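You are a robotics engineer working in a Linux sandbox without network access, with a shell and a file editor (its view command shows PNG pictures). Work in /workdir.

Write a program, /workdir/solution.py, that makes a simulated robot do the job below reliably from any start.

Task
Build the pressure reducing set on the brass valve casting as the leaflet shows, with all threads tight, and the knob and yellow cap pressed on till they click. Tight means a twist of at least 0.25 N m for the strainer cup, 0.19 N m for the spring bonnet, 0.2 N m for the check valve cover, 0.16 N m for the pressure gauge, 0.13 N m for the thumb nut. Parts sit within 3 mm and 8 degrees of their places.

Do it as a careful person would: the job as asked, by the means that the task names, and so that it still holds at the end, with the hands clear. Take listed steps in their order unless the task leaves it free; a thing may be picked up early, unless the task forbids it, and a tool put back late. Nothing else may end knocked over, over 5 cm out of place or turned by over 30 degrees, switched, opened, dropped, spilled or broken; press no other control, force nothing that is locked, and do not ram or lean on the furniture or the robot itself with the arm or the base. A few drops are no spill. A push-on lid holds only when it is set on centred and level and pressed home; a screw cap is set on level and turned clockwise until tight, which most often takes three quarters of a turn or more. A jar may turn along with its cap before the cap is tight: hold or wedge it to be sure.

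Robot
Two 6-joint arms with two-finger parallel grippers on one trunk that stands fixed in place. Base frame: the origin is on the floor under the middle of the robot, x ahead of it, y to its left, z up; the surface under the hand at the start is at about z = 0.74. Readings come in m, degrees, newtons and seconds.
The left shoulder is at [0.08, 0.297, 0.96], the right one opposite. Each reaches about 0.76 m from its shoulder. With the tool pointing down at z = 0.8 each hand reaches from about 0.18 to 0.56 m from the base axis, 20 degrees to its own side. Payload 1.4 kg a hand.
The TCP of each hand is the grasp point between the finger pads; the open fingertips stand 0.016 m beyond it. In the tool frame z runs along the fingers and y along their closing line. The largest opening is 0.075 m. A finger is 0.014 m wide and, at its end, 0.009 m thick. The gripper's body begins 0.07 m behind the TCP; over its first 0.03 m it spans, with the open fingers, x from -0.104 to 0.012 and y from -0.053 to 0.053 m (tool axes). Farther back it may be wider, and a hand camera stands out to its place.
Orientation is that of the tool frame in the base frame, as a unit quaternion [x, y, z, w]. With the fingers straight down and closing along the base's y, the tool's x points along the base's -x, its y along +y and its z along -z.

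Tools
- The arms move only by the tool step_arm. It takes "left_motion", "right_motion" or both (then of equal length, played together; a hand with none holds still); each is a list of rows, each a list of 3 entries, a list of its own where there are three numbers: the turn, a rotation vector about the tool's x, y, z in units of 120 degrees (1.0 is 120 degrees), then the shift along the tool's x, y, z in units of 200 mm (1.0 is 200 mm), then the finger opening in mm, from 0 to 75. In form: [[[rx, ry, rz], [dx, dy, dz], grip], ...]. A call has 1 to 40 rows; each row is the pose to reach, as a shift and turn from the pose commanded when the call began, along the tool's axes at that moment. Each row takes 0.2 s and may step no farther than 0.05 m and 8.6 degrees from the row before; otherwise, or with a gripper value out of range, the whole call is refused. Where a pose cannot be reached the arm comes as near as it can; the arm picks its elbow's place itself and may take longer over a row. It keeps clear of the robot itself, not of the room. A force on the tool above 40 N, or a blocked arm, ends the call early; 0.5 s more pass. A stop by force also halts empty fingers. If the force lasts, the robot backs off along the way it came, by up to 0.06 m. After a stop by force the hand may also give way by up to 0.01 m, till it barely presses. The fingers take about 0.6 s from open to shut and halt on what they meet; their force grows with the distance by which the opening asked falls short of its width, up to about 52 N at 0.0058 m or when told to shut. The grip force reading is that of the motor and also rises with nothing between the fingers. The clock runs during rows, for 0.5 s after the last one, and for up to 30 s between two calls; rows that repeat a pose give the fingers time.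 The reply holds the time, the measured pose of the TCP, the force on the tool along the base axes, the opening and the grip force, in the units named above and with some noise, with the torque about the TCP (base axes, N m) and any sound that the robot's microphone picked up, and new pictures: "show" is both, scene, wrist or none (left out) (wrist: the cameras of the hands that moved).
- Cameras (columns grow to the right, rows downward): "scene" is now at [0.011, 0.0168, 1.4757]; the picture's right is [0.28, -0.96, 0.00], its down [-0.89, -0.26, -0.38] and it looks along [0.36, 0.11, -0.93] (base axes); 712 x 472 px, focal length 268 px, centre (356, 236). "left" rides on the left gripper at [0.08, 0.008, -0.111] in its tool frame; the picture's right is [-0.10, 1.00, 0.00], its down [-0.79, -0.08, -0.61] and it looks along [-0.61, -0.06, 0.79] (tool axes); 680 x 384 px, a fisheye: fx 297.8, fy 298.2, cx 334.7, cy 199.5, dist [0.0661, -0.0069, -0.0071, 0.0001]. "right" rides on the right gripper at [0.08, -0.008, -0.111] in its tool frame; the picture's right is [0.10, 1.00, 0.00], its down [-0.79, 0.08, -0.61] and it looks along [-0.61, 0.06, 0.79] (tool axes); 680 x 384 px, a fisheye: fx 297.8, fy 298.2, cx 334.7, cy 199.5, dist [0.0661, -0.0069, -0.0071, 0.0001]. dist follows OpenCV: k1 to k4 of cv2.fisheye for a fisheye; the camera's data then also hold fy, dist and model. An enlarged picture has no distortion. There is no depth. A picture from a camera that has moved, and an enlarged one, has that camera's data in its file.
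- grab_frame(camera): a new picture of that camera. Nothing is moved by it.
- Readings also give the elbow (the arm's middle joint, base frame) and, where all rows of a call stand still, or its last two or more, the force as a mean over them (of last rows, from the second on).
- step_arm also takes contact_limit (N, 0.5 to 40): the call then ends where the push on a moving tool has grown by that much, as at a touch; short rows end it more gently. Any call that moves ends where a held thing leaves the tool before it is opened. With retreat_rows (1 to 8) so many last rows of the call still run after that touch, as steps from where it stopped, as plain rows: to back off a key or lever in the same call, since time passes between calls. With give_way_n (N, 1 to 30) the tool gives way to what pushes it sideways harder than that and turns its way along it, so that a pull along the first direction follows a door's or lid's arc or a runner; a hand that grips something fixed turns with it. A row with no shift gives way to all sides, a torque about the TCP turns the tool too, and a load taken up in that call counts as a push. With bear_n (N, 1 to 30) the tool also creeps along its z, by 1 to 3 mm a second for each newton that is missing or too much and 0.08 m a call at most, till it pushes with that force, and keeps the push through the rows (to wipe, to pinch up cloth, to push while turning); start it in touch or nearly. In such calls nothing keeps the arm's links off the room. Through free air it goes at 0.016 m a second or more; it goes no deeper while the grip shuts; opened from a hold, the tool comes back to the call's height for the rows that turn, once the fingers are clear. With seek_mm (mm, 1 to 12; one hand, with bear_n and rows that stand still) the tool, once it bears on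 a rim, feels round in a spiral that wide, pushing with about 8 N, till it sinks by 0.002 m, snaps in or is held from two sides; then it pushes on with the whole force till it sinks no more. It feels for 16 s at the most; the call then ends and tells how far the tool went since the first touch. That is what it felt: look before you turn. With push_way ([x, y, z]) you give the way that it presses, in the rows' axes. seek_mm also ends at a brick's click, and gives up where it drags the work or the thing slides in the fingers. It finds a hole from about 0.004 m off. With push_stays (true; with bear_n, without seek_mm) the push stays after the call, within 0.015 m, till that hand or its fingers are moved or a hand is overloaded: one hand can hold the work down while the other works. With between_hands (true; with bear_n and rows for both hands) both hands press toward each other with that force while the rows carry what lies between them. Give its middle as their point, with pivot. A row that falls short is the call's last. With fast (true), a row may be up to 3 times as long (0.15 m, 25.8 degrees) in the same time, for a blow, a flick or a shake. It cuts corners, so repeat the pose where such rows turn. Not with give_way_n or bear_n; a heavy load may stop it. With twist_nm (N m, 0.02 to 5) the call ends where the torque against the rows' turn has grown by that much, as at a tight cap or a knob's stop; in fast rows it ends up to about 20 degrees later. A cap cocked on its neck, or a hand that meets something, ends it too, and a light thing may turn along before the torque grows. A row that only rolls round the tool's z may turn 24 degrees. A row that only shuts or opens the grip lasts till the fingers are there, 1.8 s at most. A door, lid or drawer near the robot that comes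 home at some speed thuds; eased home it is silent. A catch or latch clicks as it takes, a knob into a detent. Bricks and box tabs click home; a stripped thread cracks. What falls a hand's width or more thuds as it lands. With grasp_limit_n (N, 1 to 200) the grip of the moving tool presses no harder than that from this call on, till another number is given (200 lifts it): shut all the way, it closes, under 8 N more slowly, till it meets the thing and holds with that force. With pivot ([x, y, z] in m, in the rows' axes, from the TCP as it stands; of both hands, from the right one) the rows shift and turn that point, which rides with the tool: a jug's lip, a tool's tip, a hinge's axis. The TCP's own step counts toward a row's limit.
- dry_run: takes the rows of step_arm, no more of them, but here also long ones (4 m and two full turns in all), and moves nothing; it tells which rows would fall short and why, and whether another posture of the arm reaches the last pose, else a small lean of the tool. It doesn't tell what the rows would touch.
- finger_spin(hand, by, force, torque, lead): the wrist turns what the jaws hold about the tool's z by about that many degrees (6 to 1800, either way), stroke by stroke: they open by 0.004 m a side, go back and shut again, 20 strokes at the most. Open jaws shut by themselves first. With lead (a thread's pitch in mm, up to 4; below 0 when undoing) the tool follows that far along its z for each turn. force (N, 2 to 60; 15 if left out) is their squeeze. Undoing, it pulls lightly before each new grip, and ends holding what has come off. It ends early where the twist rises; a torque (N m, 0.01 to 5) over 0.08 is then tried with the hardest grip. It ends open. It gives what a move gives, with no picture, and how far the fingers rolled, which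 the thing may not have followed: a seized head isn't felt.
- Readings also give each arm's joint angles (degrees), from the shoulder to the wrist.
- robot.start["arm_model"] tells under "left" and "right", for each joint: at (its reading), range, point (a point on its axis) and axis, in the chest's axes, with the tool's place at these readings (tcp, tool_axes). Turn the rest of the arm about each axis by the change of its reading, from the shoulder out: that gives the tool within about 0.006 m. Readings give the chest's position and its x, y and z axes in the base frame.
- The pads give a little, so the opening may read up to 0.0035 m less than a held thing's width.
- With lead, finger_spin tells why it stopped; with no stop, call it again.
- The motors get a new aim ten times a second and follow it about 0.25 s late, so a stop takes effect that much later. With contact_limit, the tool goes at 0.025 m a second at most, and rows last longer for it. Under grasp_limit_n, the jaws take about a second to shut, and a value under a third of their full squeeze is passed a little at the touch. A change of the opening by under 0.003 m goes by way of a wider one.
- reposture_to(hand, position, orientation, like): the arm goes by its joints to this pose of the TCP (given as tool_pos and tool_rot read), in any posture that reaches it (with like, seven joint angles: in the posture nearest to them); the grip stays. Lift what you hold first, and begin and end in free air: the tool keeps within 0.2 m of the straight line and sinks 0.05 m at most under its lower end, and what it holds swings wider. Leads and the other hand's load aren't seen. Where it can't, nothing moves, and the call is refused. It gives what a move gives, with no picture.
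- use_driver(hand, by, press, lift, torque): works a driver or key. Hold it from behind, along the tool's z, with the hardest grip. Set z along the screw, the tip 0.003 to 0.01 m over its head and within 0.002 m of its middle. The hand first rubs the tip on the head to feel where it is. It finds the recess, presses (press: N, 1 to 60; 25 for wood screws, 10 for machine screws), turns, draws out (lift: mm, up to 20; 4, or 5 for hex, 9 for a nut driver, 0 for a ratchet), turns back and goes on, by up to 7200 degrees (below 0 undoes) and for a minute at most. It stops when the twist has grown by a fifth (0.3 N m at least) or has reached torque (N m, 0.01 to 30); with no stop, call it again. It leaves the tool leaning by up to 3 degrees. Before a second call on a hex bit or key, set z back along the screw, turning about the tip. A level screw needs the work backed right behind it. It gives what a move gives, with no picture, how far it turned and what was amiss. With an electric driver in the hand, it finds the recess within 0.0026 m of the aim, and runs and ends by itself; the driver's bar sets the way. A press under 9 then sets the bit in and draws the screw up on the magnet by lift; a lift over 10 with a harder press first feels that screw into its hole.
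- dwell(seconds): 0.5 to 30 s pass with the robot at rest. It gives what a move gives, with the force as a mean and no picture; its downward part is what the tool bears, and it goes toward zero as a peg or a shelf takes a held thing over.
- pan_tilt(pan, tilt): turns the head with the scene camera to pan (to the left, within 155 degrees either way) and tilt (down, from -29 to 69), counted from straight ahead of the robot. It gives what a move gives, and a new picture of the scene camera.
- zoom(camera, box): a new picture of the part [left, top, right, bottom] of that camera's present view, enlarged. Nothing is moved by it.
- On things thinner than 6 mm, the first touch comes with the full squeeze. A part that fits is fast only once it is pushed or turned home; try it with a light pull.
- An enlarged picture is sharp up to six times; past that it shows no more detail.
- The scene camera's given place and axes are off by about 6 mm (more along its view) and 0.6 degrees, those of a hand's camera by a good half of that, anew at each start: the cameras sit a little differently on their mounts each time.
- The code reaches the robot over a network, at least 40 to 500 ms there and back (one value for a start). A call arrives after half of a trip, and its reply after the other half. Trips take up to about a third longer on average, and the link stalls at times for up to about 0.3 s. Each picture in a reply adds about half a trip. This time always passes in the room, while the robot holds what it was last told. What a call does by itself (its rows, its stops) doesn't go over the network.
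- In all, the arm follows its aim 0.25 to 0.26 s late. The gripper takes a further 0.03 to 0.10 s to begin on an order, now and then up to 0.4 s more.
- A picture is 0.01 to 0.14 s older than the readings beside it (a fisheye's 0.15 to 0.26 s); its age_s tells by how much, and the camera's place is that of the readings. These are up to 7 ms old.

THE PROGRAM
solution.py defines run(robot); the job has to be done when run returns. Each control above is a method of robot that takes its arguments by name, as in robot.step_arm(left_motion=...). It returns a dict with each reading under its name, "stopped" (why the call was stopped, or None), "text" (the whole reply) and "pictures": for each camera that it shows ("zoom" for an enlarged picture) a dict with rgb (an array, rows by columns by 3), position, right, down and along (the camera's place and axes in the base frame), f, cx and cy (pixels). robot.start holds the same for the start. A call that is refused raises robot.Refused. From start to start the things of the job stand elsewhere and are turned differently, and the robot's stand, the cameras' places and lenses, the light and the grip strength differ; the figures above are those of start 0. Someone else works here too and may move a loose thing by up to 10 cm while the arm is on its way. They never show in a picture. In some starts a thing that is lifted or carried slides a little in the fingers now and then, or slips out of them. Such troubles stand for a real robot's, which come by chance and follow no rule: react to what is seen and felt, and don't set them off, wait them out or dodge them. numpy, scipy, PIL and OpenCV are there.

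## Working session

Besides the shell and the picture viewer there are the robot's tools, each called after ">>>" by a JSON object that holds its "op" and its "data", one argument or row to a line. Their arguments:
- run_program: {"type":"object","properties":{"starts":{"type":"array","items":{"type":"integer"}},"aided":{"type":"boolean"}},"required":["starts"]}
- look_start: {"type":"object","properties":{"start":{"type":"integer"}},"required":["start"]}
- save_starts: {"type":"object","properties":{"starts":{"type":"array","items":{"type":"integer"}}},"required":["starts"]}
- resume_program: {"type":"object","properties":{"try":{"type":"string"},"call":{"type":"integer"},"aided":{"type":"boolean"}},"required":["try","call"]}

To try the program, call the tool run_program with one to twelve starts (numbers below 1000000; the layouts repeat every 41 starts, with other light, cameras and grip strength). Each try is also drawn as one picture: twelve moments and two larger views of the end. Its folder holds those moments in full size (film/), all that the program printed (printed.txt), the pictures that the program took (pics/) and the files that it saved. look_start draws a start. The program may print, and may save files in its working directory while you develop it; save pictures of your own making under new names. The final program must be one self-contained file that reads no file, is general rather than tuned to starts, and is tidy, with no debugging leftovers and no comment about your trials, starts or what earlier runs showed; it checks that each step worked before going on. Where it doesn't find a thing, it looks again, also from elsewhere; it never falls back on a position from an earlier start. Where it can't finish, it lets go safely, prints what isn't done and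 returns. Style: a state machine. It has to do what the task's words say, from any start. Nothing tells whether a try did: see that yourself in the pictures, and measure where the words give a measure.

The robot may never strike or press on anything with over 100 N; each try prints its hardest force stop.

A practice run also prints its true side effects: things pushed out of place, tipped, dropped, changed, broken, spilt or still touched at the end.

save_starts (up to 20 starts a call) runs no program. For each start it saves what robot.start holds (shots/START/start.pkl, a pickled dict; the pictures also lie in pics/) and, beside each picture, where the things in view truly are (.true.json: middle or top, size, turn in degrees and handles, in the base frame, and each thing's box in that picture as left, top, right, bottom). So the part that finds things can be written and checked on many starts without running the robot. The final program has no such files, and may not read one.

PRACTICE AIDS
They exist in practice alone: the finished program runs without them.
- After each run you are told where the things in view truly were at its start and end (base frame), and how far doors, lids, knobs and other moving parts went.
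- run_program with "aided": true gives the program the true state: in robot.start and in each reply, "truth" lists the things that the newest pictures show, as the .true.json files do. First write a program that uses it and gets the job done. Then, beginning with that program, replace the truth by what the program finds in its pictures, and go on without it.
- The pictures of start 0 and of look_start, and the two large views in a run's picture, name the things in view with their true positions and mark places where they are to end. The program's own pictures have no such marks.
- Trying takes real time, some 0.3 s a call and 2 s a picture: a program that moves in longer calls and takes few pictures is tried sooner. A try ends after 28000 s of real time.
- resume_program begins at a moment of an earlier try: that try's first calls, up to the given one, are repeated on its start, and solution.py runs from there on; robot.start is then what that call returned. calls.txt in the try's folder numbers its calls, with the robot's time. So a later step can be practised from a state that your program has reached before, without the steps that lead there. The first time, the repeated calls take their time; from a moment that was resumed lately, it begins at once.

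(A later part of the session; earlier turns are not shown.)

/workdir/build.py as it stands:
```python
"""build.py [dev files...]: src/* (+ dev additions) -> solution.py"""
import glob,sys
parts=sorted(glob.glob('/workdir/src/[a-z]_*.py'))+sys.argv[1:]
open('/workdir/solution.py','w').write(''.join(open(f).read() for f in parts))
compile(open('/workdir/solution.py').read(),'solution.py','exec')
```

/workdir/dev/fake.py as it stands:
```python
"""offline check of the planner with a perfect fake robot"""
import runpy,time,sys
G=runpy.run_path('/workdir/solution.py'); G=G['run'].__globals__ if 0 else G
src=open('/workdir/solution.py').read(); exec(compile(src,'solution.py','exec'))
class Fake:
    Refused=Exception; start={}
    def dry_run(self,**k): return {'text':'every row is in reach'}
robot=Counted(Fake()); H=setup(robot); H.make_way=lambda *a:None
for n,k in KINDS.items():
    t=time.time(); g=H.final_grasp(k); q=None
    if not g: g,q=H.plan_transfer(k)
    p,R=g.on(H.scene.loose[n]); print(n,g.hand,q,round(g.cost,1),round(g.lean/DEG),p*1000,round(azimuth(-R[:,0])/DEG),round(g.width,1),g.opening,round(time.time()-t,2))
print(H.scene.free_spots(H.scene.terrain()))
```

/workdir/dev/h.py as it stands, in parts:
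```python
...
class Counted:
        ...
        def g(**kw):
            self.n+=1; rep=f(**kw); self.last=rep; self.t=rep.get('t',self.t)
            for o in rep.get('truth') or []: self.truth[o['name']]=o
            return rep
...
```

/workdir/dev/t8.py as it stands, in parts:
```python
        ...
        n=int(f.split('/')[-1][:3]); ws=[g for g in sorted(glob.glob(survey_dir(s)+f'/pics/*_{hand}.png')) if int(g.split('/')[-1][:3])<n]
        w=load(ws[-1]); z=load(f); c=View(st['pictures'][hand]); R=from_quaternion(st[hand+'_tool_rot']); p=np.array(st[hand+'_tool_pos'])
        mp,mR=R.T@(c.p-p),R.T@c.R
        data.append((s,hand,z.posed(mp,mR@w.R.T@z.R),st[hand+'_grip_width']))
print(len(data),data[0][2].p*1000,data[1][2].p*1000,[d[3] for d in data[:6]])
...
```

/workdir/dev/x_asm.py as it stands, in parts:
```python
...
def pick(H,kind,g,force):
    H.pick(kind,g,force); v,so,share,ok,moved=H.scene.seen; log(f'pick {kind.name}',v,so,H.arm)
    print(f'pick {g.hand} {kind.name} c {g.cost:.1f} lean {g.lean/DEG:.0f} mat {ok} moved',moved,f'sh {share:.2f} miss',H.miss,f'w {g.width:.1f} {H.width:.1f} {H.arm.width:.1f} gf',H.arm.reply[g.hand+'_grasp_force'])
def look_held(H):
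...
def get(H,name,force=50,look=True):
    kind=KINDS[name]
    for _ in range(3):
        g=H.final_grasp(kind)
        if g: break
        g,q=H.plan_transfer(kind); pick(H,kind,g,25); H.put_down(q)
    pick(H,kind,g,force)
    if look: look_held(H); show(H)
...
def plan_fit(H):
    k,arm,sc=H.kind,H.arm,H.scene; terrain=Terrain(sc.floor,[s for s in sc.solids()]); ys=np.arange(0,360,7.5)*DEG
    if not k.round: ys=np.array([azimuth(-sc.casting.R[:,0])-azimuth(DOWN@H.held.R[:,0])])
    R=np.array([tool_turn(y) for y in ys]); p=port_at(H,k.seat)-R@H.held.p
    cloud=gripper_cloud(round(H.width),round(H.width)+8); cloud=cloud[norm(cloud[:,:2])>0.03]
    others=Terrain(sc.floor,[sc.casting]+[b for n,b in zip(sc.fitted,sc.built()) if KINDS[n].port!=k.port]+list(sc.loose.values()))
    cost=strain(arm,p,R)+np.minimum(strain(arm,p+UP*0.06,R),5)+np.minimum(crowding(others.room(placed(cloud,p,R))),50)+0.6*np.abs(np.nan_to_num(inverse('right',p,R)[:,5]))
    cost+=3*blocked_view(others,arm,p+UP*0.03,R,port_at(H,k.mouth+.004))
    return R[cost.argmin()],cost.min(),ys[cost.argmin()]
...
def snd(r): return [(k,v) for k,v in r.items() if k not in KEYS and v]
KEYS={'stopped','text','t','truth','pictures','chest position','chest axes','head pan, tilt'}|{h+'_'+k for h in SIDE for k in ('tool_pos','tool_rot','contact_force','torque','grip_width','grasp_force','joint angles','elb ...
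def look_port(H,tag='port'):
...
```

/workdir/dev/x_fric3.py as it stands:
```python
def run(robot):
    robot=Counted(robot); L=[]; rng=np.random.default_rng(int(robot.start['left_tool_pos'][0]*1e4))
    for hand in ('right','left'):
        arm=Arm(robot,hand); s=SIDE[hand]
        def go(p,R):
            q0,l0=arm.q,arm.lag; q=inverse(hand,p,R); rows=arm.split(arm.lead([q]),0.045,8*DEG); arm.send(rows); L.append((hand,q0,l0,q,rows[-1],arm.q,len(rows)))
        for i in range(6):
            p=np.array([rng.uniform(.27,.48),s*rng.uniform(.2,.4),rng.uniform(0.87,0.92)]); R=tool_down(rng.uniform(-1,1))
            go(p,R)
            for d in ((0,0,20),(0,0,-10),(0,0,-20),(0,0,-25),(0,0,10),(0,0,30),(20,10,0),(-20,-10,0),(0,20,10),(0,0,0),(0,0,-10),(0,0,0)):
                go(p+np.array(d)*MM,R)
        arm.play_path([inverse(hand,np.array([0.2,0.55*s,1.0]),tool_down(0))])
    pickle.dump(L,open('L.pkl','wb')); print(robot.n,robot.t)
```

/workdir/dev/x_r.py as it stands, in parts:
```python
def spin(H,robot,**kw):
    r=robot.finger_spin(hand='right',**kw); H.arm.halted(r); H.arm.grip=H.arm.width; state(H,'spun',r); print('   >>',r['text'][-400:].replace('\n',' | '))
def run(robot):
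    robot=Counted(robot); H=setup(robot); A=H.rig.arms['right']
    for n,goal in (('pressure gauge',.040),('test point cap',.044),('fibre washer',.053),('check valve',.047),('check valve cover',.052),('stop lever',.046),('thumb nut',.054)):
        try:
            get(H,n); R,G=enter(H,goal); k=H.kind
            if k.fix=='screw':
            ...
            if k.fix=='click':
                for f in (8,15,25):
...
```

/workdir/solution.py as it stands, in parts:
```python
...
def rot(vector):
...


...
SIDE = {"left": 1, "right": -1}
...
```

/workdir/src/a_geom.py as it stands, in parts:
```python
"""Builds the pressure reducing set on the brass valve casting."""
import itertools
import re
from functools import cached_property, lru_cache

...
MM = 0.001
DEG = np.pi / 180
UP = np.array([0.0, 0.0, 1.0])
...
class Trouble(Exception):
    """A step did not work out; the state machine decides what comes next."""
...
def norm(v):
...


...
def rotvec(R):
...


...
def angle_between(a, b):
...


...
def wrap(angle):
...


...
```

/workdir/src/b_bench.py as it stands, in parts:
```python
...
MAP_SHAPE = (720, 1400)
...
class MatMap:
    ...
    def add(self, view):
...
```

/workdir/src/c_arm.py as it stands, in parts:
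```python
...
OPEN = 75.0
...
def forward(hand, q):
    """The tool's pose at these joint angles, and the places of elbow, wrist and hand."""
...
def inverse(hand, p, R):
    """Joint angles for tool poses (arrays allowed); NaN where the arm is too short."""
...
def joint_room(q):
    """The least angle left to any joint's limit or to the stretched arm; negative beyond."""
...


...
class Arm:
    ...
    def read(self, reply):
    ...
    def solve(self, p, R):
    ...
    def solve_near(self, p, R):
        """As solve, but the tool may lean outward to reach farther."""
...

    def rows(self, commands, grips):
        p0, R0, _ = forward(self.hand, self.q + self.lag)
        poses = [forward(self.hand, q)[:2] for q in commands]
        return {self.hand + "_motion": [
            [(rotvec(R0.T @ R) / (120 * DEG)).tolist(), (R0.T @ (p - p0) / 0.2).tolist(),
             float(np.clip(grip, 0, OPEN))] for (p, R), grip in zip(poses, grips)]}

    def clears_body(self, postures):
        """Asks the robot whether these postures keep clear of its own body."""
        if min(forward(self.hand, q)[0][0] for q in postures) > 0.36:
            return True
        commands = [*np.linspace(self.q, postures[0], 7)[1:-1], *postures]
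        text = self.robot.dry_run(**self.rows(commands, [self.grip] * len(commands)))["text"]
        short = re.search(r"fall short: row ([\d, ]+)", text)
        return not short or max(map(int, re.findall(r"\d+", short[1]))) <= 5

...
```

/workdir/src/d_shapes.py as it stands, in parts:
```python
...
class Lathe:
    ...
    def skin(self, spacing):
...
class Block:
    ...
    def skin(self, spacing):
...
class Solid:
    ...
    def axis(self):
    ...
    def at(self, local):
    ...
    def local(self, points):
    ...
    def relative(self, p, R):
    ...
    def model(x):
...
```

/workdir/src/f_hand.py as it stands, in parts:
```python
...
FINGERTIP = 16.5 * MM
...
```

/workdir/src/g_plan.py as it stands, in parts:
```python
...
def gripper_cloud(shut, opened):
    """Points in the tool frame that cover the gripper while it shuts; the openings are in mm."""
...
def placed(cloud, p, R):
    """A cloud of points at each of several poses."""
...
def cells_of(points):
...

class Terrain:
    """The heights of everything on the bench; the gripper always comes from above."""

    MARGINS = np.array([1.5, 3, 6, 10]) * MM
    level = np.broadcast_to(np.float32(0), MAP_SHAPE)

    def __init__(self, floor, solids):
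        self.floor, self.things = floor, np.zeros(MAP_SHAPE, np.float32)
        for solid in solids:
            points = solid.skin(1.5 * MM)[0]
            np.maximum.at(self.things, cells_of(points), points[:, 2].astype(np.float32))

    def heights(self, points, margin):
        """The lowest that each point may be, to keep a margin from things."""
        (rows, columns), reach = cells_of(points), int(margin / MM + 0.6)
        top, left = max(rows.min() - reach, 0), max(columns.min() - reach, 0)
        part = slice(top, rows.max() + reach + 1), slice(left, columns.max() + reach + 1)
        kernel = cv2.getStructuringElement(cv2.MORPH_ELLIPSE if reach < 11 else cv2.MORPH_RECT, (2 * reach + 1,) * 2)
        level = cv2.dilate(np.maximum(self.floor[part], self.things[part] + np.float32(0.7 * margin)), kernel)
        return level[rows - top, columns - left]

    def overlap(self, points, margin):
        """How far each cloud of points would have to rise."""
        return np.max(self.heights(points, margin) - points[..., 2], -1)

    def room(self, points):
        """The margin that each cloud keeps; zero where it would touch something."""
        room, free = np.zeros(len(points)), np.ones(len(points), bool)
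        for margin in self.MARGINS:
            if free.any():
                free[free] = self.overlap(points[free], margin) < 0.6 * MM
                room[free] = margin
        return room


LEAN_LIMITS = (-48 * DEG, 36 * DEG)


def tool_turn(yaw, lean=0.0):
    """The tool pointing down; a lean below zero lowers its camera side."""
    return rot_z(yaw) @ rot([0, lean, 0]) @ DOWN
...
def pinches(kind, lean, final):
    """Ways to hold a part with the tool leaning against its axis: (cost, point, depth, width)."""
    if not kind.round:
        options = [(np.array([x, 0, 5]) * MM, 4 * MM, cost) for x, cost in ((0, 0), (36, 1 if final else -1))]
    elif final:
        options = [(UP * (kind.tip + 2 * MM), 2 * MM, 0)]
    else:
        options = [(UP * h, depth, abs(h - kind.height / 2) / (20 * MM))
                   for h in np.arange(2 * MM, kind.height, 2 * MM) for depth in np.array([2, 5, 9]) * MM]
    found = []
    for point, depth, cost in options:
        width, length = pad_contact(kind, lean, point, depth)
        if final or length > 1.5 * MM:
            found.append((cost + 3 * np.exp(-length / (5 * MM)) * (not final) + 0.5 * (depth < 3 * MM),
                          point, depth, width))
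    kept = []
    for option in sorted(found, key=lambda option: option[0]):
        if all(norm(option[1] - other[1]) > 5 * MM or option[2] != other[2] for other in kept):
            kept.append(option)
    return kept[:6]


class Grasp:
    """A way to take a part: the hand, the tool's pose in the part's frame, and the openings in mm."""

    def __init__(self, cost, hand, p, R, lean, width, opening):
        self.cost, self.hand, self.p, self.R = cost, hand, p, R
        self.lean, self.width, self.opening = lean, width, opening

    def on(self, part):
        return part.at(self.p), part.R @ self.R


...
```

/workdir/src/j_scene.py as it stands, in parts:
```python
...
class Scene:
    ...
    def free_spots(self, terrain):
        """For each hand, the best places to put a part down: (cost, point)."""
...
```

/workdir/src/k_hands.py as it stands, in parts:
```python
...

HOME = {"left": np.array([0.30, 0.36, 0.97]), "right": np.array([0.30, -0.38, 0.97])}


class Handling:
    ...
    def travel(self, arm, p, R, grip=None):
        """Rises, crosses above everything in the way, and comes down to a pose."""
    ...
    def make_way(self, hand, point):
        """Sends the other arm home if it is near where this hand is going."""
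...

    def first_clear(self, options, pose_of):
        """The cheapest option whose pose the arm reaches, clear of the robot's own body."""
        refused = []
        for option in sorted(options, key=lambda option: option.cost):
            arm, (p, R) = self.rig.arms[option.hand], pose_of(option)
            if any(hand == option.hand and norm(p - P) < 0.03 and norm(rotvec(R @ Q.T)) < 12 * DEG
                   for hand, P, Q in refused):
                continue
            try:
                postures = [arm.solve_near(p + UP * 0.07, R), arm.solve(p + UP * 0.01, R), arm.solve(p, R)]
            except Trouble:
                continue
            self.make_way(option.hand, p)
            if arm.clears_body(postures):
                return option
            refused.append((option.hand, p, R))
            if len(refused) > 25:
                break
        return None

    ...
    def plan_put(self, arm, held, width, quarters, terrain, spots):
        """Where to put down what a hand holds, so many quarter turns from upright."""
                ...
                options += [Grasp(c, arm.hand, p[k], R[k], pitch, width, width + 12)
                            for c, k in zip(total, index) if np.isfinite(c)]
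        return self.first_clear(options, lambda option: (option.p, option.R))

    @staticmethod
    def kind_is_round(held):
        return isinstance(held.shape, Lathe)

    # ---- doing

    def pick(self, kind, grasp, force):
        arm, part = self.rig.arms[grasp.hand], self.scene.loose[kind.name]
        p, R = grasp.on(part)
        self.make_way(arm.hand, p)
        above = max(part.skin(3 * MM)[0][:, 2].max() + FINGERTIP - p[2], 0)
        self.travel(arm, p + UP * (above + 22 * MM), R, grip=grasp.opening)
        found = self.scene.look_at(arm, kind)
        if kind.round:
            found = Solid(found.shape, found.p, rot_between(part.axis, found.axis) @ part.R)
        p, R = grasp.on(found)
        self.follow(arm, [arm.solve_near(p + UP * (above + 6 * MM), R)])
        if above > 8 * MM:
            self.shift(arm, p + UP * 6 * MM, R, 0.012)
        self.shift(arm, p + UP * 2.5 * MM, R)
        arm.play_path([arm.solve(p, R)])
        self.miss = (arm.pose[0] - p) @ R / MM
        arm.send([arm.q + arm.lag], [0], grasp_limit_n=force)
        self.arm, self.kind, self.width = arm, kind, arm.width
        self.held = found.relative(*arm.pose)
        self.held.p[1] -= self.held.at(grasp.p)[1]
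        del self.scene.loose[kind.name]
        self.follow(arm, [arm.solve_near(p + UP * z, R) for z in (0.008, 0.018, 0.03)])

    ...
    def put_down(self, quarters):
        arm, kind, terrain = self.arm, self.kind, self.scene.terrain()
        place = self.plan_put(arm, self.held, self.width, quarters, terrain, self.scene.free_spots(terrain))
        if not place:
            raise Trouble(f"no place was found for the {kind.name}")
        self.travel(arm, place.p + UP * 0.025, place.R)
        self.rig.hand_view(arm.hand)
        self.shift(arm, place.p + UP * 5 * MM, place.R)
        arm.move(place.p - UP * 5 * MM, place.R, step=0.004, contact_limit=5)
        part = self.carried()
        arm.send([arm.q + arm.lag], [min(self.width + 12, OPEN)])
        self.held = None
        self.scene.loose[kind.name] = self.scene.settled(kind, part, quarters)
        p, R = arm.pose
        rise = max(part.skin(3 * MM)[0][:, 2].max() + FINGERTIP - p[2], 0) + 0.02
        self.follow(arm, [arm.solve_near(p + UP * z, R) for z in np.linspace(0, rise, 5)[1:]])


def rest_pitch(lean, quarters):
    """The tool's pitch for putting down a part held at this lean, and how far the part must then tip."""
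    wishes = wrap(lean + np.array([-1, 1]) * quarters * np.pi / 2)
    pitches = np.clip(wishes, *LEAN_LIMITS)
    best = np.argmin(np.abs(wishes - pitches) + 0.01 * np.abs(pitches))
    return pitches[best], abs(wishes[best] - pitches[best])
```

```bash
cd /workdir; python3 - <<'EOF'
s=open('src/a_geom.py').read()
s=s.replace("import itertools\n","import heapq\nimport itertools\n").replace("from functools import cached_property, lru_cache","from functools import cached_property, lru_cache, partial")
open('src/a_geom.py','w').write(s)
s=open('src/g_plan.py').read()
old=s[s.index("class Terrain:"):s.index("LEAN_LIMITS =")]
new='''class Terrain:
    """The heights of everything on the bench; the gripper always comes from above."""

    MARGINS = np.array([1.5, 3, 6, 10]) * MM

    def __init__(self, floor, solids):
        self.floor, self.things, self.levels = floor, np.zeros(MAP_SHAPE, np.float32), {}
        for solid in solids:
            points = solid.skin(1.5 * MM)[0]
            np.maximum.at(self.things, cells_of(points), points[:, 2].astype(np.float32))

    def overlap(self, points, margin):
        """How far each cloud of points would have to rise to keep a margin from things."""
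        if margin not in self.levels:
            reach = int(margin / MM + 0.6)
            level = np.maximum(self.floor, self.things + np.float32(0.7 * margin))
            level = cv2.dilate(level, np.ones((2 * round(0.42 * reach) + 1,) * 2, np.uint8))
            self.levels[margin] = cv2.dilate(level, cv2.getStructuringElement(cv2.MORPH_CROSS, (3, 3)),
                                             iterations=reach - round(0.42 * reach))
        return np.max(self.levels[margin][cells_of(points)] - points[..., 2], -1)

    def crowding(self, points):
        """The cost of a cloud's nearness to things; endless where it would touch them."""
        cost = np.inf
        for margin, lower in zip(self.MARGINS, (6, 2.5, 0.6, 0)):
            if self.overlap(points, margin) > 0.6 * MM:
                break
            cost = lower
        return cost


def best_first(nodes, limit=40.0):
    """Yields options by rising cost from (cost, node) pairs.

    A node that can be called is only worked out when its turn comes; it gives more such pairs,
    whose costs add to its own.
    """
    heap, count, spent = [], itertools.count(), 0.0
    while True:
        for cost, node in nodes:
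            if spent + cost < limit:
                heapq.heappush(heap, (spent + cost, next(count), node))
        if not heap:
            return
        spent, _, node = heapq.heappop(heap)
        nodes = node() if callable(node) else ()
        if not callable(node):
            node.cost = spent
            yield node


'''
s=s.replace(old,new)
s=s.replace("((0, 0), (36, 1 if final else -1))","((0, 0 if final else 1), (30, 2 if final else 0))")
old=s[s.index("class Grasp:"):]
new='''class Stance:
    """A hand's pose in taking or leaving a part, with the openings in mm."""

    def __init__(self, arm, p, R, width, opening, lean=0.0):
        self.arm, self.p, self.R, self.width, self.opening, self.lean = arm, p, R, width, opening, lean
        self.cost = 0.0


def strain(arm, p, R):
    """The cost of poses near the end of an arm's reach, or with the wrist rolled far."""
    q = inverse(arm.hand, p, R) - arm.model.x[:6]
    room = joint_room(q)
    return np.where(room > 0.7 * DEG, 3 * np.exp(-np.abs(room) / (4 * DEG)) + 0.3 * np.abs(q[..., 5]), np.inf)


def blocked_view(terrain, arm, p, R, target):
    """Whether something stands between the hand's camera and a point."""
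    eye = p + R @ arm.mount_p
    sight = target + (eye - target)[..., None, :] * np.linspace(0.1, 0.9, 24)[:, None]
    return terrain.overlap(sight, 6 * MM) > 0


class GraspSearch:
    """The ways to take one part where it lies."""

    def __init__(self, kind, part, terrain):
        self.kind, self.part, self.terrain = kind, part, terrain
        self.own = Terrain(np.float32(0), [part])

    def at_lean(self, arms, lean, final=False):
        """Grasps with the tool at this lean against the part's axis."""
        R = self.part.R @ np.array([tool_turn(turn, lean) for turn in
                                    np.arange(0, 360, 7.5 if self.kind.round else 180) * DEG])
        pitch = np.arctan2(R[:, 2, 0], -R[:, 2, 2])
        sound = (np.abs(R[:, 2, 1]) < 0.3) & (pitch > LEAN_LIMITS[0] - 3 * DEG) & (pitch < LEAN_LIMITS[1] + 3 * DEG)
        R, tilt = R[sound], np.abs(pitch[sound]) / (30 * DEG) + 5 * np.abs(R[sound, 2, 1])
        for cost, point, depth, width in pinches(self.kind, lean, final) if sound.any() else ():
            p = self.part.at(point) - R[:, :, 2] * (FINGERTIP - depth)
            for arm in arms:
                costs = cost + tilt + strain(arm, p, R)
                costs += 2 * blocked_view(self.terrain, arm, p + UP * 0.04, R, self.part.middle + UP * 5 * MM)
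                for k in np.flatnonzero(np.isfinite(costs)):
                    yield costs[k], partial(self.openings, arm, p[k], R[k], round(width / MM), lean)

    def openings(self, arm, p, R, width, lean):
        for opening in {min(w, 74) for w in (width + 8, width + 16, round(self.kind.diameter / MM) + 14)}:
            cost = self.terrain.crowding(placed(gripper_cloud(width, opening), p, R))
            if np.isfinite(cost):
                cost += self.own.crowding(placed(gripper_cloud(opening, opening), p, R)) / 2
                yield cost + opening * 1e-3, Stance(arm, p, R, width, opening, lean)


def rest_pitch(lean, quarters):
    """The tool's pitch for putting down a part held at this lean, and how far the part must then tip.

    The part is to rest so many quarter turns from upright.
    """
    wishes = wrap(lean + np.array([-1, 1]) * quarters * np.pi / 2)
    pitches = np.clip(wishes, *LEAN_LIMITS)
    best = np.argmin(np.abs(wishes - pitches) + 0.01 * np.abs(pitches))
    return pitches[best], abs(wishes[best] - pitches[best])


def places(arm, held, width, quarters, terrain, spots):
    """The ways to put down what a hand holds."""
    pitch = rest_pitch(np.arctan2(-held.axis[0], -held.axis[2]), quarters)[0]
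    R = np.array([tool_turn(yaw, pitch) for yaw in np.arange(0, 360, 15) * DEG])
    cloud = np.r_[gripper_cloud(round(width), min(round(width) + 12, 75)), held.skin(3 * MM)[0]]

    def crowding(p, R):
        yield 2 * terrain.crowding(placed(cloud, p, R)), Stance(arm, p, R, width, min(width + 12, OPEN))

    for cost, spot in spots[arm.hand]:
        p = spot - (R @ held.middle) * [1, 1, 0] - UP * np.min(cloud @ R[0, 2])
        for k, total in enumerate(cost + strain(arm, p, R)):
            yield total, partial(crowding, p[k], R[k])
'''
s=s.replace(old,new)
open('src/g_plan.py','w').write(s)
s=open('src/c_arm.py').read()
old=s[s.index("    def room(self"):s.index("    def rows(self")]
s=s.replace(old,'')
open('src/c_arm.py','w').write(s)

s=open('src/k_hands.py').read()
old=s[s.index("    def first_clear("):s.index("    # ---- doing")]
new='''    def reachable(self, stances):
        """Those of the stances that the arm reaches, clear of the robot's own body."""
        refused = []
        for stance in stances:
            arm, p, R = stance.arm, stance.p, stance.R
            if any(other.arm is arm and norm(p - other.p) < 0.03 and norm(rotvec(R @ other.R.T)) < 14 * DEG
                   for other in refused):
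                continue
            try:
                postures = [arm.solve_near(p + UP * 0.07, R), arm.solve(p + UP * 0.01, R), arm.solve(p, R)]
            except Trouble:
                continue
            if p[0] < NEAR_BODY:
                self.make_way(arm.hand, p)
            if p[0] >= NEAR_BODY or arm.clears_body(postures):
                yield stance
            else:
                refused.append(stance)

    # ---- planning

    def final_grasp(self, kind):
        """A grasp by which the right hand can fit the part, if there is one as it stands."""
        part = self.scene.loose[kind.name]
        if part.axis[2] < np.cos(6 * DEG):
            return None
        search = GraspSearch(kind, part, self.scene.terrain(kind.name))
        return next(self.reachable(best_first(search.at_lean([self.rig.arms["right"]], 0.0, True), 7)), None)

    def plan_transfer(self, kind):
        """A grasp that leaves the part better to take: more upright, freer or nearer.

        Gives the grasp and how many quarter turns from upright the part is then to rest.
        """
        part, terrain = self.scene.loose[kind.name], self.scene.terrain(kind.name)
        search, spots = GraspSearch(kind, part, terrain), self.scene.free_spots(terrain)
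        steady = (5 if kind.name == "pressure gauge" else 10) * DEG
        for quarters in range(round(angle_between(part.axis, UP) / (np.pi / 2)) + 1):
            nodes, hopeless = [], set()
            for lean in np.arange(-180, 180, 6) * DEG:
                pitch, rest = rest_pitch(lean, quarters)
                if rest <= steady:
                    nodes.append((rest / (4 * DEG) + abs(pitch) / (12 * DEG),
                                  partial(search.at_lean, self.rig.arms.values(), lean)))
            for grasp in self.reachable(g for g in best_first(nodes, 22) if (g.arm, g.lean) not in hopeless):
                held = part.relative(grasp.p, grasp.R)
                if next(best_first(places(grasp.arm, held, grasp.width, quarters, terrain, spots)), None):
                    return grasp, quarters
                hopeless.add((grasp.arm, grasp.lean))
        raise Trouble(f"no way was found to take the {kind.name}")

'''
s=s.replace(old,new)
s=s[:s.index("\n\ndef rest_pitch")]
s=s.replace('''        arm, part = self.rig.arms[grasp.hand], self.scene.loose[kind.name]
        p, R = grasp.on(part)
''','''        arm, part, p, R = grasp.arm, self.scene.loose[kind.name], grasp.p, grasp.R
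''')
s=s.replace('''        p, R = grasp.on(found)
''','''        p, R = found.at(part.local(p)), found.R @ part.R.T @ R
''')
s=s.replace('''        self.held.p[1] -= self.held.at(grasp.p)[1]
''','''        self.held.p[1] -= self.held.at(found.local(p))[1]
''')
s=s.replace('''        place = self.plan_put(arm, self.held, self.width, quarters, terrain, self.scene.free_spots(terrain))
''','''        options = places(arm, self.held, self.width, quarters, terrain, self.scene.free_spots(terrain))
        place = next(self.reachable(best_first(options)), None)
''')
s=s.replace('''        self.travel(arm, place.p + UP * 0.025''','''        self.make_way(arm.hand, place.p)
        self.travel(arm, place.p + UP * 0.025''')
s=s.replace('''-0.38, 0.97])}
''','''-0.38, 0.97])}
NEAR_BODY = 0.33
''')
open('src/k_hands.py','w').write(s)
s=open('src/c_arm.py').read()
s=s.replace('''        if min(forward(self.hand, q)[0][0] for q in postures) > 0.36:
            return True
''','')
open('src/c_arm.py','w').write(s)
s=open('dev/x_asm.py').read()
s=s.replace("g.hand","g.arm.hand").replace("np.minimum(crowding(others.room(placed(cloud,p,R))),50)+0.6*","np.minimum([others.crowding(c) for c in placed(cloud,p,R)],50)+0.3*")
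open('dev/x_asm.py','w').write(s)
s=open('dev/fake.py').read()
s=s.replace("p,R=g.on(H.scene.loose[n]); print(n,g.hand","p,R=g.p,g.R; print(n,g.arm.hand")
open('dev/fake.py','w').write(s)
EOF
python3 build.py dev/h.py dev/x_asm.py dev/x_r.py; python3 dev/fake.py
```

```text
cup seal left 0 1.7 0 [422.36 323.62 773.5 ] 7 42 58 1.0
strainer mesh left 0 1.1 0 [560.36 323.62 801.5 ] 105 23 39 0.68
strainer cup left 0 1.6 0 [549.36 101.62 791.5 ] -135 38 54 0.95
reducer cartridge left 0 0.9 0 [488.36 392.62 759.5 ] 15 22 38 0.56
diaphragm left 0 1.1 0 [422.36 253.62 785.5 ] 0 20 49 0.47
slip ring left 0 1.4 0 [380.36 403.62 756.5 ] 23 35 51 0.74
coil spring left 0 0.4 0 [347.36 328.62 781.5 ] 7 26 42 0.5
spring plate right None 1.1 0 [371.36  16.62 780.3 ] 0 12 41 0.26
spring bonnet left 0 1.6 0 [588.36 264.62 803.5 ] 112 36 64 0.94
setting knob left 0 1.3 0 [546.36 397.62 759.5 ] 112 33 49 0.39
fibre washer left 0 1.7 0 [422.36 113.62 773.5 ] -22 32 48 0.56
check valve left 0 0.6 0 [395.36 185.62 779.5 ] -15 20 36 0.59
check valve cover right None 1.1 0 [ 360.36 -158.38  759.5 ] 75 32 48 0.29
pressure gauge right None 0.9 0 [361.36 -74.38 780.5 ] 38 40 56 0.3
test point cap left 0 1.6 0 [308.36 239.62 761.5 ] 0 16 30 1.27
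stop lever left 0 3.8 0 [358.36 233.62 777.5 ] -90 17 31 0.51
thumb nut right 0 3.6 6 [569.21 -83.57 763.44] -98 19 35 0.88
{'left': [(np.float64(2.4648164127554217), array([ 0.3 , -0.01,  0.74])), (np.float64(2.7809998989105233), array([0.29, 0.07, 0.74])), (np.float64(3.891095531838281), array([ 0.3 , -0.05,  0.74])), (np.float64(4.058009343487877), array([0.29, 0.03, 0.74])), (np.float64(4.248425393158528), array([0.29, 0.11, 0.74])), (np.float64(5.400348090869545), array([ 0.3 , -0.11,  0.74])), (np.float64(7.534686034567921), array([ 0.41, -0.03,  0.74])), (np.float64(8.632935360140007), array([0.36, 0.08, 0.75]))], 'right': [(np.float64(0.0), array([ 0.31, -0.4 ,  0.74])), (np.float64(0.0), array([ 0.32, -0.36,  0.74])), (np.float64(0.0), array([ 0.32, -0.25,  0.74])), (np.float64(0.0), array([ 0.32, -0.32,  0.74])), (np.float64(0.0), array([ 0.33, -0.28,  0.74])), (np.float64(0.0), array([ 0.35, -0.4 ,  0.74])), (np.float64(0.0), array([ 0.36, -0.36,  0.74])), (np.float64(0.0), array([ 0.36, -0.32,  0.74]))]}
```

>>> {"op": "resume_program", "data": {
  "try": "012_start1",
  "call": 38,
  "aided": true
}}

```text
start 1: the program crashed; ended at 37 s after 0 calls; force stops 0; side effects: none; picture: runs/016_start1/film.png
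truly, at the start (base frame, m): valve casting middle [0.465, -0.198, 0.773], turned 86.0 degrees; strainer mesh middle [0.552, 0.32, 0.794], turned -90.0 degrees; cup seal middle [0.414, 0.32, 0.766], turned -90.0 degrees; reducer cartridge middle [0.48, 0.389, 0.757], turned 51.0 degrees; diaphragm middle [0.414, 0.25, 0.771], turned -90.0 degrees; slip ring middle [0.372, 0.4, 0.745], turned -157.0 degrees; coil spring middle [0.339, 0.325, 0.774], turned -102.0 degrees; spring plate middle [0.363, 0.013, 0.763], turned -54.0 degrees; check valve middle [0.387, 0.182, 0.772], turned -28.0 degrees; fibre washer middle [0.414, 0.11, 0.766], turned -90.0 degrees; stop lever middle [0.35, 0.224, 0.766], turned -90.0 degrees; strainer cup middle [0.541, 0.098, 0.785], turned 9.0 degrees; spring bonnet middle [0.58, 0.261, 0.791], turned 46.0 degrees; setting knob middle [0.538, 0.394, 0.749], turned 76.0 degrees; check valve cover middle [0.352, -0.162, 0.753], turned 94.0 degrees; test point cap middle [0.3, 0.236, 0.748], turned 105.0 degrees
truly, at the end (base frame, m): valve casting middle [0.465, -0.198, 0.773], turned 86.0 degrees; strainer mesh middle [0.552, 0.32, 0.794], turned -90.0 degrees; cup seal middle [0.414, 0.32, 0.766], turned -90.0 degrees; reducer cartridge middle [0.48, 0.389, 0.757], turned 51.0 degrees; diaphragm middle [0.414, 0.25, 0.771], turned -90.0 degrees; slip ring middle [0.372, 0.4, 0.745], turned -157.0 degrees; coil spring middle [0.339, 0.325, 0.774], turned -102.0 degrees; spring plate middle [0.363, 0.013, 0.763], turned -54.0 degrees; check valve middle [0.387, 0.182, 0.772], turned -28.0 degrees; fibre washer middle [0.414, 0.11, 0.766], turned -90.0 degrees; stop lever middle [0.35, 0.224, 0.766], turned -90.0 degrees; strainer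 cup middle [0.541, 0.098, 0.785], turned 9.0 degrees; spring bonnet middle [0.58, 0.261, 0.791], turned 46.0 degrees; setting knob middle [0.538, 0.394, 0.749], turned 76.0 degrees; check valve cover middle [0.352, -0.162, 0.753], turned 94.0 degrees; test point cap middle [0.3, 0.236, 0.748], turned 105.0 degrees
Traceback (most recent call last):
  File "solution.py", line 1804, in run
    get(H,n); R,G=enter(H,goal); k=H.kind
    ~~~^^^^^
  File "solution.py", line 1747, in get
    pick(H,kind,g,force)
    ~~~~^^^^^^^^^^^^^^^^
  File "solution.py", line 1725, in pick
    H.pick(kind,g,force); v,so,share,ok,moved=H.scene.seen; log(f'pick {kind.name}',v,so,H.arm)
    ~~~~~~^^^^^^^^^^^^^^
  File "solution.py", line 1628, in pick
    self.travel(arm, p + UP * (above + 22 * MM), R, grip=grasp.opening)
    ~~~~~~~~~~~^^^^^^^^^^^^^^^^^^^^^^^^^^^^^^^^^^^^^^^^^^^^^^^^^^^^^^^^
  File "solution.py", line 1542, in travel
    path += [first] * (len(path) > 0 or level > start_p[2]) + [last]
            ~~~~~~~~^~~~~~~~~~~~~~~~~~~~~~~~~~~~~~~~~~~~~~~
TypeError: can't multiply sequence by non-int of type 'numpy.bool'
```

```bash
cd /workdir; sed -i 's/path += \[first\] \* (len(path) > 0 or level > start_p\[2\]) + \[last\]/path += [first, last] if level > start_p[2] else [last]/' src/k_hands.py
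cat > dev/fake.py <<'EOF'
"""smoke test of solution.py with a perfect, blind fake robot: fake.py FOLDER CALL"""
import sys,os,json,traceback
os.makedirs('/workdir/tmp/fake',exist_ok=True); os.chdir('/workdir/tmp/fake')
exec(compile(open('/workdir/solution.py').read(),'/workdir/solution.py','exec'))
from scipy.spatial.transform import Rotation as RR
class Fake:
    Refused=ValueError; start={}; t=0; calls=0
    def bind(self,rig):
        self.rig=rig; self.P={h:forward(h,a.q)[:2] for h,a in rig.arms.items()}; self.w={h:a.width for h,a in rig.arms.items()}
    def rep(self,**k):
        r=dict(stopped=None,text='',t=self.t,pictures={},**k); self.calls+=1
        for h,(p,R) in self.P.items(): r.update({h+'_tool_pos':p,h+'_tool_rot':RR.from_matrix(R).as_quat(),h+'_contact_force':[0,0,0],h+'_torque':[0,0,0],h+'_grip_width':self.w[h]*MM,h+'_grasp_force':0})
        return r
    def dry_run(self,**k): return {'text':'every row is in reach'}
    def step_arm(self,**k):
        for h in SIDE:
            rows=k.get(h+'_motion')
            if rows:
                assert len(rows)<=40; json.dumps(rows); a=self.rig.arms[h]; p,R,_=forward(h,a.q+a.lag); t,s,g=rows[-1]; self.t+=.5+.2*len(rows)
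                self.P[h]=(p+R@np.array(s)*.2,R@rot(np.array(t)*120*DEG)); self.w[h]=g if g else 20
        json.dumps(k); return self.rep()
    def finger_spin(self,**k): return self.rep()
    def dwell(self,**k): return self.rep()
    def pic(self,h,key):
        r=self.rep(); self.t+=.3
        if h=='scene': v=self.rig.overview; c,C=v.p,v.R
        else: a=self.rig.arms[h]; p,R=self.P[h]; c,C=p+R@a.mount_p,R@a.mount_R
        r['pictures'][key]=dict(rgb=np.full((384,680,3),90,np.uint8),position=c,right=C[:,0],down=C[:,1],along=C[:,2],f=500,cx=340,cy=192); return r
    def grab_frame(self,camera): return self.pic(camera,camera)
    def zoom(self,camera,box): json.dumps(box); return self.pic(camera,'zoom')
F=Fake(); _u=unstash
def unstash(robot,folder,n):
    o=_u(robot,folder,n); x=o[0] if isinstance(o,tuple) else o; F.bind(x if isinstance(x,Rig) else x.rig); return o
t0=time.time(); run(F); print('calls',F.calls,'sim',F.t,'cpu',time.time()-t0)
EOF
python3 build.py dev/h.py dev/x_asm.py dev/x_r.py; python3 dev/fake.py 2>&1 | tail -22 | cut -c1-170
```

```text
pick right pressure gauge c 0.9 lean 0 mat False moved [0. 0. 0.] sh 0.00 miss [0.13 0.   0.25] w 40.0 20.0 20.0 gf 0
  held [-0.15  0.   40.25] d [-0. -0.  0.] axis [ 0.03 -0.  ] sh 0.00
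Traceback (most recent call last):
  File "/workdir/dev/fake.py", line 34, in <module>
    t0=time.time(); run(F); print('calls',F.calls,'sim',F.t,'cpu',time.time()-t0)
                    ~~~^^^
  File "/workdir/solution.py", line 1804, in run
    get(H,n); R,G=enter(H,goal); k=H.kind
    ~~~^^^^^
  File "/workdir/solution.py", line 1748, in get
    if look: look_held(H); show(H)
                           ~~~~^^^
  File "/workdir/solution.py", line 1737, in show
    d=heading(-90*DEG); RL=tool_turn(-90*DEG,-52.5*DEG); H.travel(L,X-0.33*d-RL@L.mount_p,RL); H.rig.arm.hand_view('left')
                                                                                               ^^^^^^^^^
AttributeError: 'Rig' object has no attribute 'arm'. Did you mean: 'arms'?
```

```bash
cd /workdir; sed -i 's/H.rig.arm.hand_/H.rig.hand_/g' dev/x_asm.py; python3 build.py dev/h.py dev/x_asm.py dev/x_r.py; python3 dev/fake.py 2>&1 | tail -22 | cut -c1-170
```

```text
  held [-0.03 -0.01 17.31] d [-0.  0. -0.] axis [0.01 0.02] sh 0.00
  yaw -94 cost 1.4 top 66
  held [-0.03 -0.01 17.31] d [0. 0. 0.] axis [0.01 0.02] sh 0.00
  port moved [0. 0. 0.] sh 0.00
  +10 [-2.87  0.82 74.33] tilt [ 0.31 -0.06] F [0. 0. 0.] Tz 0.0 w 20.0 roll 83  
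  +6 [ 2.12 -0.24 71.4 ] tilt [-0.21  0.02] F [0. 0. 0.] Tz 0.0 w 20.0 roll 83  
  +3 [-1.42  0.21 67.5 ] tilt [ 0.22 -0.03] F [0. 0. 0.] Tz 0.0 w 20.0 roll 83  
  down [-2.88  0.4  39.96] tilt [ 0.77 -0.11] F [0. 0. 0.] Tz 0.0 w 20.0 roll 83  []
pick right thumb nut c 3.6 lean 6 mat False moved [0. 0. 0.] sh 0.00 miss [-0.11 -0.11  0.25] w 19.0 20.0 20.0 gf 0
pick right thumb nut c 0.8 lean 0 mat False moved [0. 0. 0.] sh 0.00 miss [ 0.06 -0.01  0.11] w 19.0 20.0 20.0 gf 0
  held [-0.06  0.   20.39] d [0. 0. 0.] axis [ 0.01 -0.  ] sh 0.00
  yaw 0 cost 0.2 top 66
  held [-0.06  0.   20.39] d [-0.  0.  0.] axis [ 0.01 -0.  ] sh 0.00
  port moved [0. 0. 0.] sh 0.00
  +10 [-3.19  0.38 74.62] tilt [ 0.36 -0.02] F [0. 0. 0.] Tz 0.0 w 20.0 roll -4  
  +6 [ 2.17  0.04 71.35] tilt [-0.25  0.  ] F [0. 0. 0.] Tz 0.0 w 20.0 roll -4  
  +3 [-1.59  0.1  67.56] tilt [ 0.25 -0.01] F [0. 0. 0.] Tz 0.0 w 20.0 roll -4  
  down [-3.56  0.15 47.74] tilt [ 0.89 -0.02] F [0. 0. 0.] Tz 0.0 w 20.0 roll -4  []
[stash 336 t=249 thumb nut]
  spun [-3.56  0.15 47.74] tilt [ 0.89 -0.02] F [0. 0. 0.] Tz 0.0 w 20.0 roll -4  []
   >> 
calls 291 sim 251.8 cpu 24.9786593914032
```

>>> {"op": "resume_program", "data": {
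  "try": "012_start1",
  "call": 38,
  "aided": true
}}

```text
start 1: the program ran to its end; ended at 417 s after 258 calls; force stops 0; side effects: none; picture: runs/017_start1/film.png
truly, at the start (base frame, m): valve casting middle [0.465, -0.198, 0.773], turned 86.0 degrees; strainer mesh middle [0.552, 0.32, 0.794], turned -90.0 degrees; cup seal middle [0.414, 0.32, 0.766], turned -90.0 degrees; reducer cartridge middle [0.48, 0.389, 0.757], turned 51.0 degrees; diaphragm middle [0.414, 0.25, 0.771], turned -90.0 degrees; slip ring middle [0.372, 0.4, 0.745], turned -157.0 degrees; coil spring middle [0.339, 0.325, 0.774], turned -102.0 degrees; spring plate middle [0.363, 0.013, 0.763], turned -54.0 degrees; check valve middle [0.387, 0.182, 0.772], turned -28.0 degrees; fibre washer middle [0.414, 0.11, 0.766], turned -90.0 degrees; stop lever middle [0.35, 0.224, 0.766], turned -90.0 degrees; strainer cup middle [0.541, 0.098, 0.785], turned 9.0 degrees; spring bonnet middle [0.58, 0.261, 0.791], turned 46.0 degrees; setting knob middle [0.538, 0.394, 0.749], turned 76.0 degrees; check valve cover middle [0.352, -0.162, 0.753], turned 94.0 degrees; test point cap middle [0.3, 0.236, 0.748], turned 105.0 degrees
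truly, at the end (base frame, m): valve casting middle [0.465, -0.198, 0.773], turned 85.0 degrees; strainer mesh middle [0.552, 0.32, 0.794], turned -90.0 degrees; cup seal middle [0.414, 0.32, 0.766], turned -90.0 degrees; reducer cartridge middle [0.48, 0.389, 0.757], turned 51.0 degrees; diaphragm middle [0.414, 0.25, 0.771], turned -90.0 degrees; slip ring middle [0.372, 0.4, 0.745], turned -157.0 degrees; coil spring middle [0.339, 0.325, 0.774], turned -102.0 degrees; spring plate middle [0.363, 0.013, 0.763], turned -54.0 degrees; check valve middle [0.354, 0.135, 0.772], turned -29.0 degrees; fibre washer middle [0.414, 0.11, 0.766], turned -90.0 degrees; stop lever middle [0.452, -0.335, 0.794], turned 82.0 degrees; strainer cup middle [0.541, 0.098, 0.785], turned 9.0 degrees; spring bonnet middle [0.58, 0.261, 0.791], turned 46.0 degrees; setting knob middle [0.538, 0.394, 0.749], turned 76.0 degrees; check valve cover middle [0.47, -0.143, 0.811], turned -43.0 degrees; test point cap middle [0.444, -0.127, 0.748], turned -73.0 degrees
lt 0 yaw 84.0 casting [0.465, -0.198, 0.773] 85.0
pick right thumb nut c 3.7 lean 6 mat True moved [-0.97 -1.04 -0.03] sh 0.68 miss [ 1.65  1.24 -2.77] w 19.0 18.9 18.9 gf 22.3
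pick right thumb nut c 0.8 lean 0 mat True moved [0.48 0.71 0.02] sh 0.71 miss [-0.06 -0.16  0.18] w 19.0 18.8 18.8 gf 45.4
  held [-0.31  0.05 19.64] d [-0.12  0.02 -0.46] axis [-1.07 -0.08] sh 0.56
  yaw 0 cost 0.2 top 66
  held [ 0.1   0.07 19.17] d [ 0.41  0.02 -0.46] axis [-1.83 -0.08] sh 0.58
  port moved [ 0.23  0.75 -0.06] sh 0.62
  +10 [-4.26  1.69 72.46] tilt [ 1.   -0.09] F [ 8.  -0.4 -1.6] Tz -0.04 w 18.8 roll -3  
  +6 [-1.39  0.03 73.71] tilt [ 0.09 -0.  ] F [-1.8  0.7 -1.3] Tz -0.03 w 18.8 roll -4  
  +3 [ 3.39 -1.49 71.66] tilt [-1.06 -0.03] F [ 1.9 -0.2  0.6] Tz -0.02 w 18.8 roll -4  
  down [ 1.28 -0.9  67.66] tilt [-0.71 -0.01] F [ 0.1 -0.4  1. ] Tz 0.03 w 18.8 roll -4 es on the row's line, as far along as the tool got [("right joints allow a turn about the tool's z of", [120.0, -110.0]), ('stopped in row 4 (right hand)', "the force on the tool changed by as much as was asked; the commanded pose now lies on the row's line, as far along as the tool got")]
  seek [ 1.86 -1.46 66.47] tilt [-0.61  0.1 ] F [-3.5 -0.9  6.1] Tz -0.01 w 18.8 roll -4  [('left_mean force', [0.11, -0.13, -0.03]), ('right_mean force', [-1.21, 0.0, 6.85]), ("right joints allow a turn about the tool's z of", [120.0, -110.0]), ('the right tool went since the first touch', [0.0003, -0.0001, 0.0])]
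   >> [0.2554, -0.3068, 1.158] | right joints allow a turn about the tool's z of: [120.0, -110.0] | the right tool went since the first touch: [0.0003, -0.0001, 0.0] | chest position: [-0.0002, 0.0, 0.9601] | chest axes: [[1.0, 0.0, 0.0001], [0.0, 1.0, -0.0001], [-0.0001, 0.0001, 1.0]] | head pan, tilt: [0.0, 62.0]
[stash 292 t=395 thumb nut]
  spun [ 10.07 -13.33  54.  ] tilt [-3.96 -0.93] F [-0.3 -0.7  0.8] Tz 0.01 w 0.2 roll 95 the grip shut on nothing [('left_mean force', [-0.19, -0.18, -0.1]), ('right_mean force', [0.02, 0.19, 0.79]), ('fingers rolled', 100.0), ('strokes', 2)]
   >> 2, 0.19, 0.79] | right_torque: [0.05, 0.0, 0.01] | right_grip_width: 0.0002 | right_grasp_force: 35.2 | right_joint angles: [-10.3, 32.7, 0.0, 101.9, 41.0, 88.8, 94.8] | right_elbow: [0.2228, -0.3297, 1.1824] | chest position: [-0.0001, -0.0001, 0.9601] | chest axes: [[1.0, 0.0, 0.0], [0.0, 1.0, 0.0], [0.0, 0.0, 1.0]] | head pan, tilt: [0.0, 62.0] | fingers rolled: 100.0 | strokes: 2 | stopped: the grip shut on nothing
```

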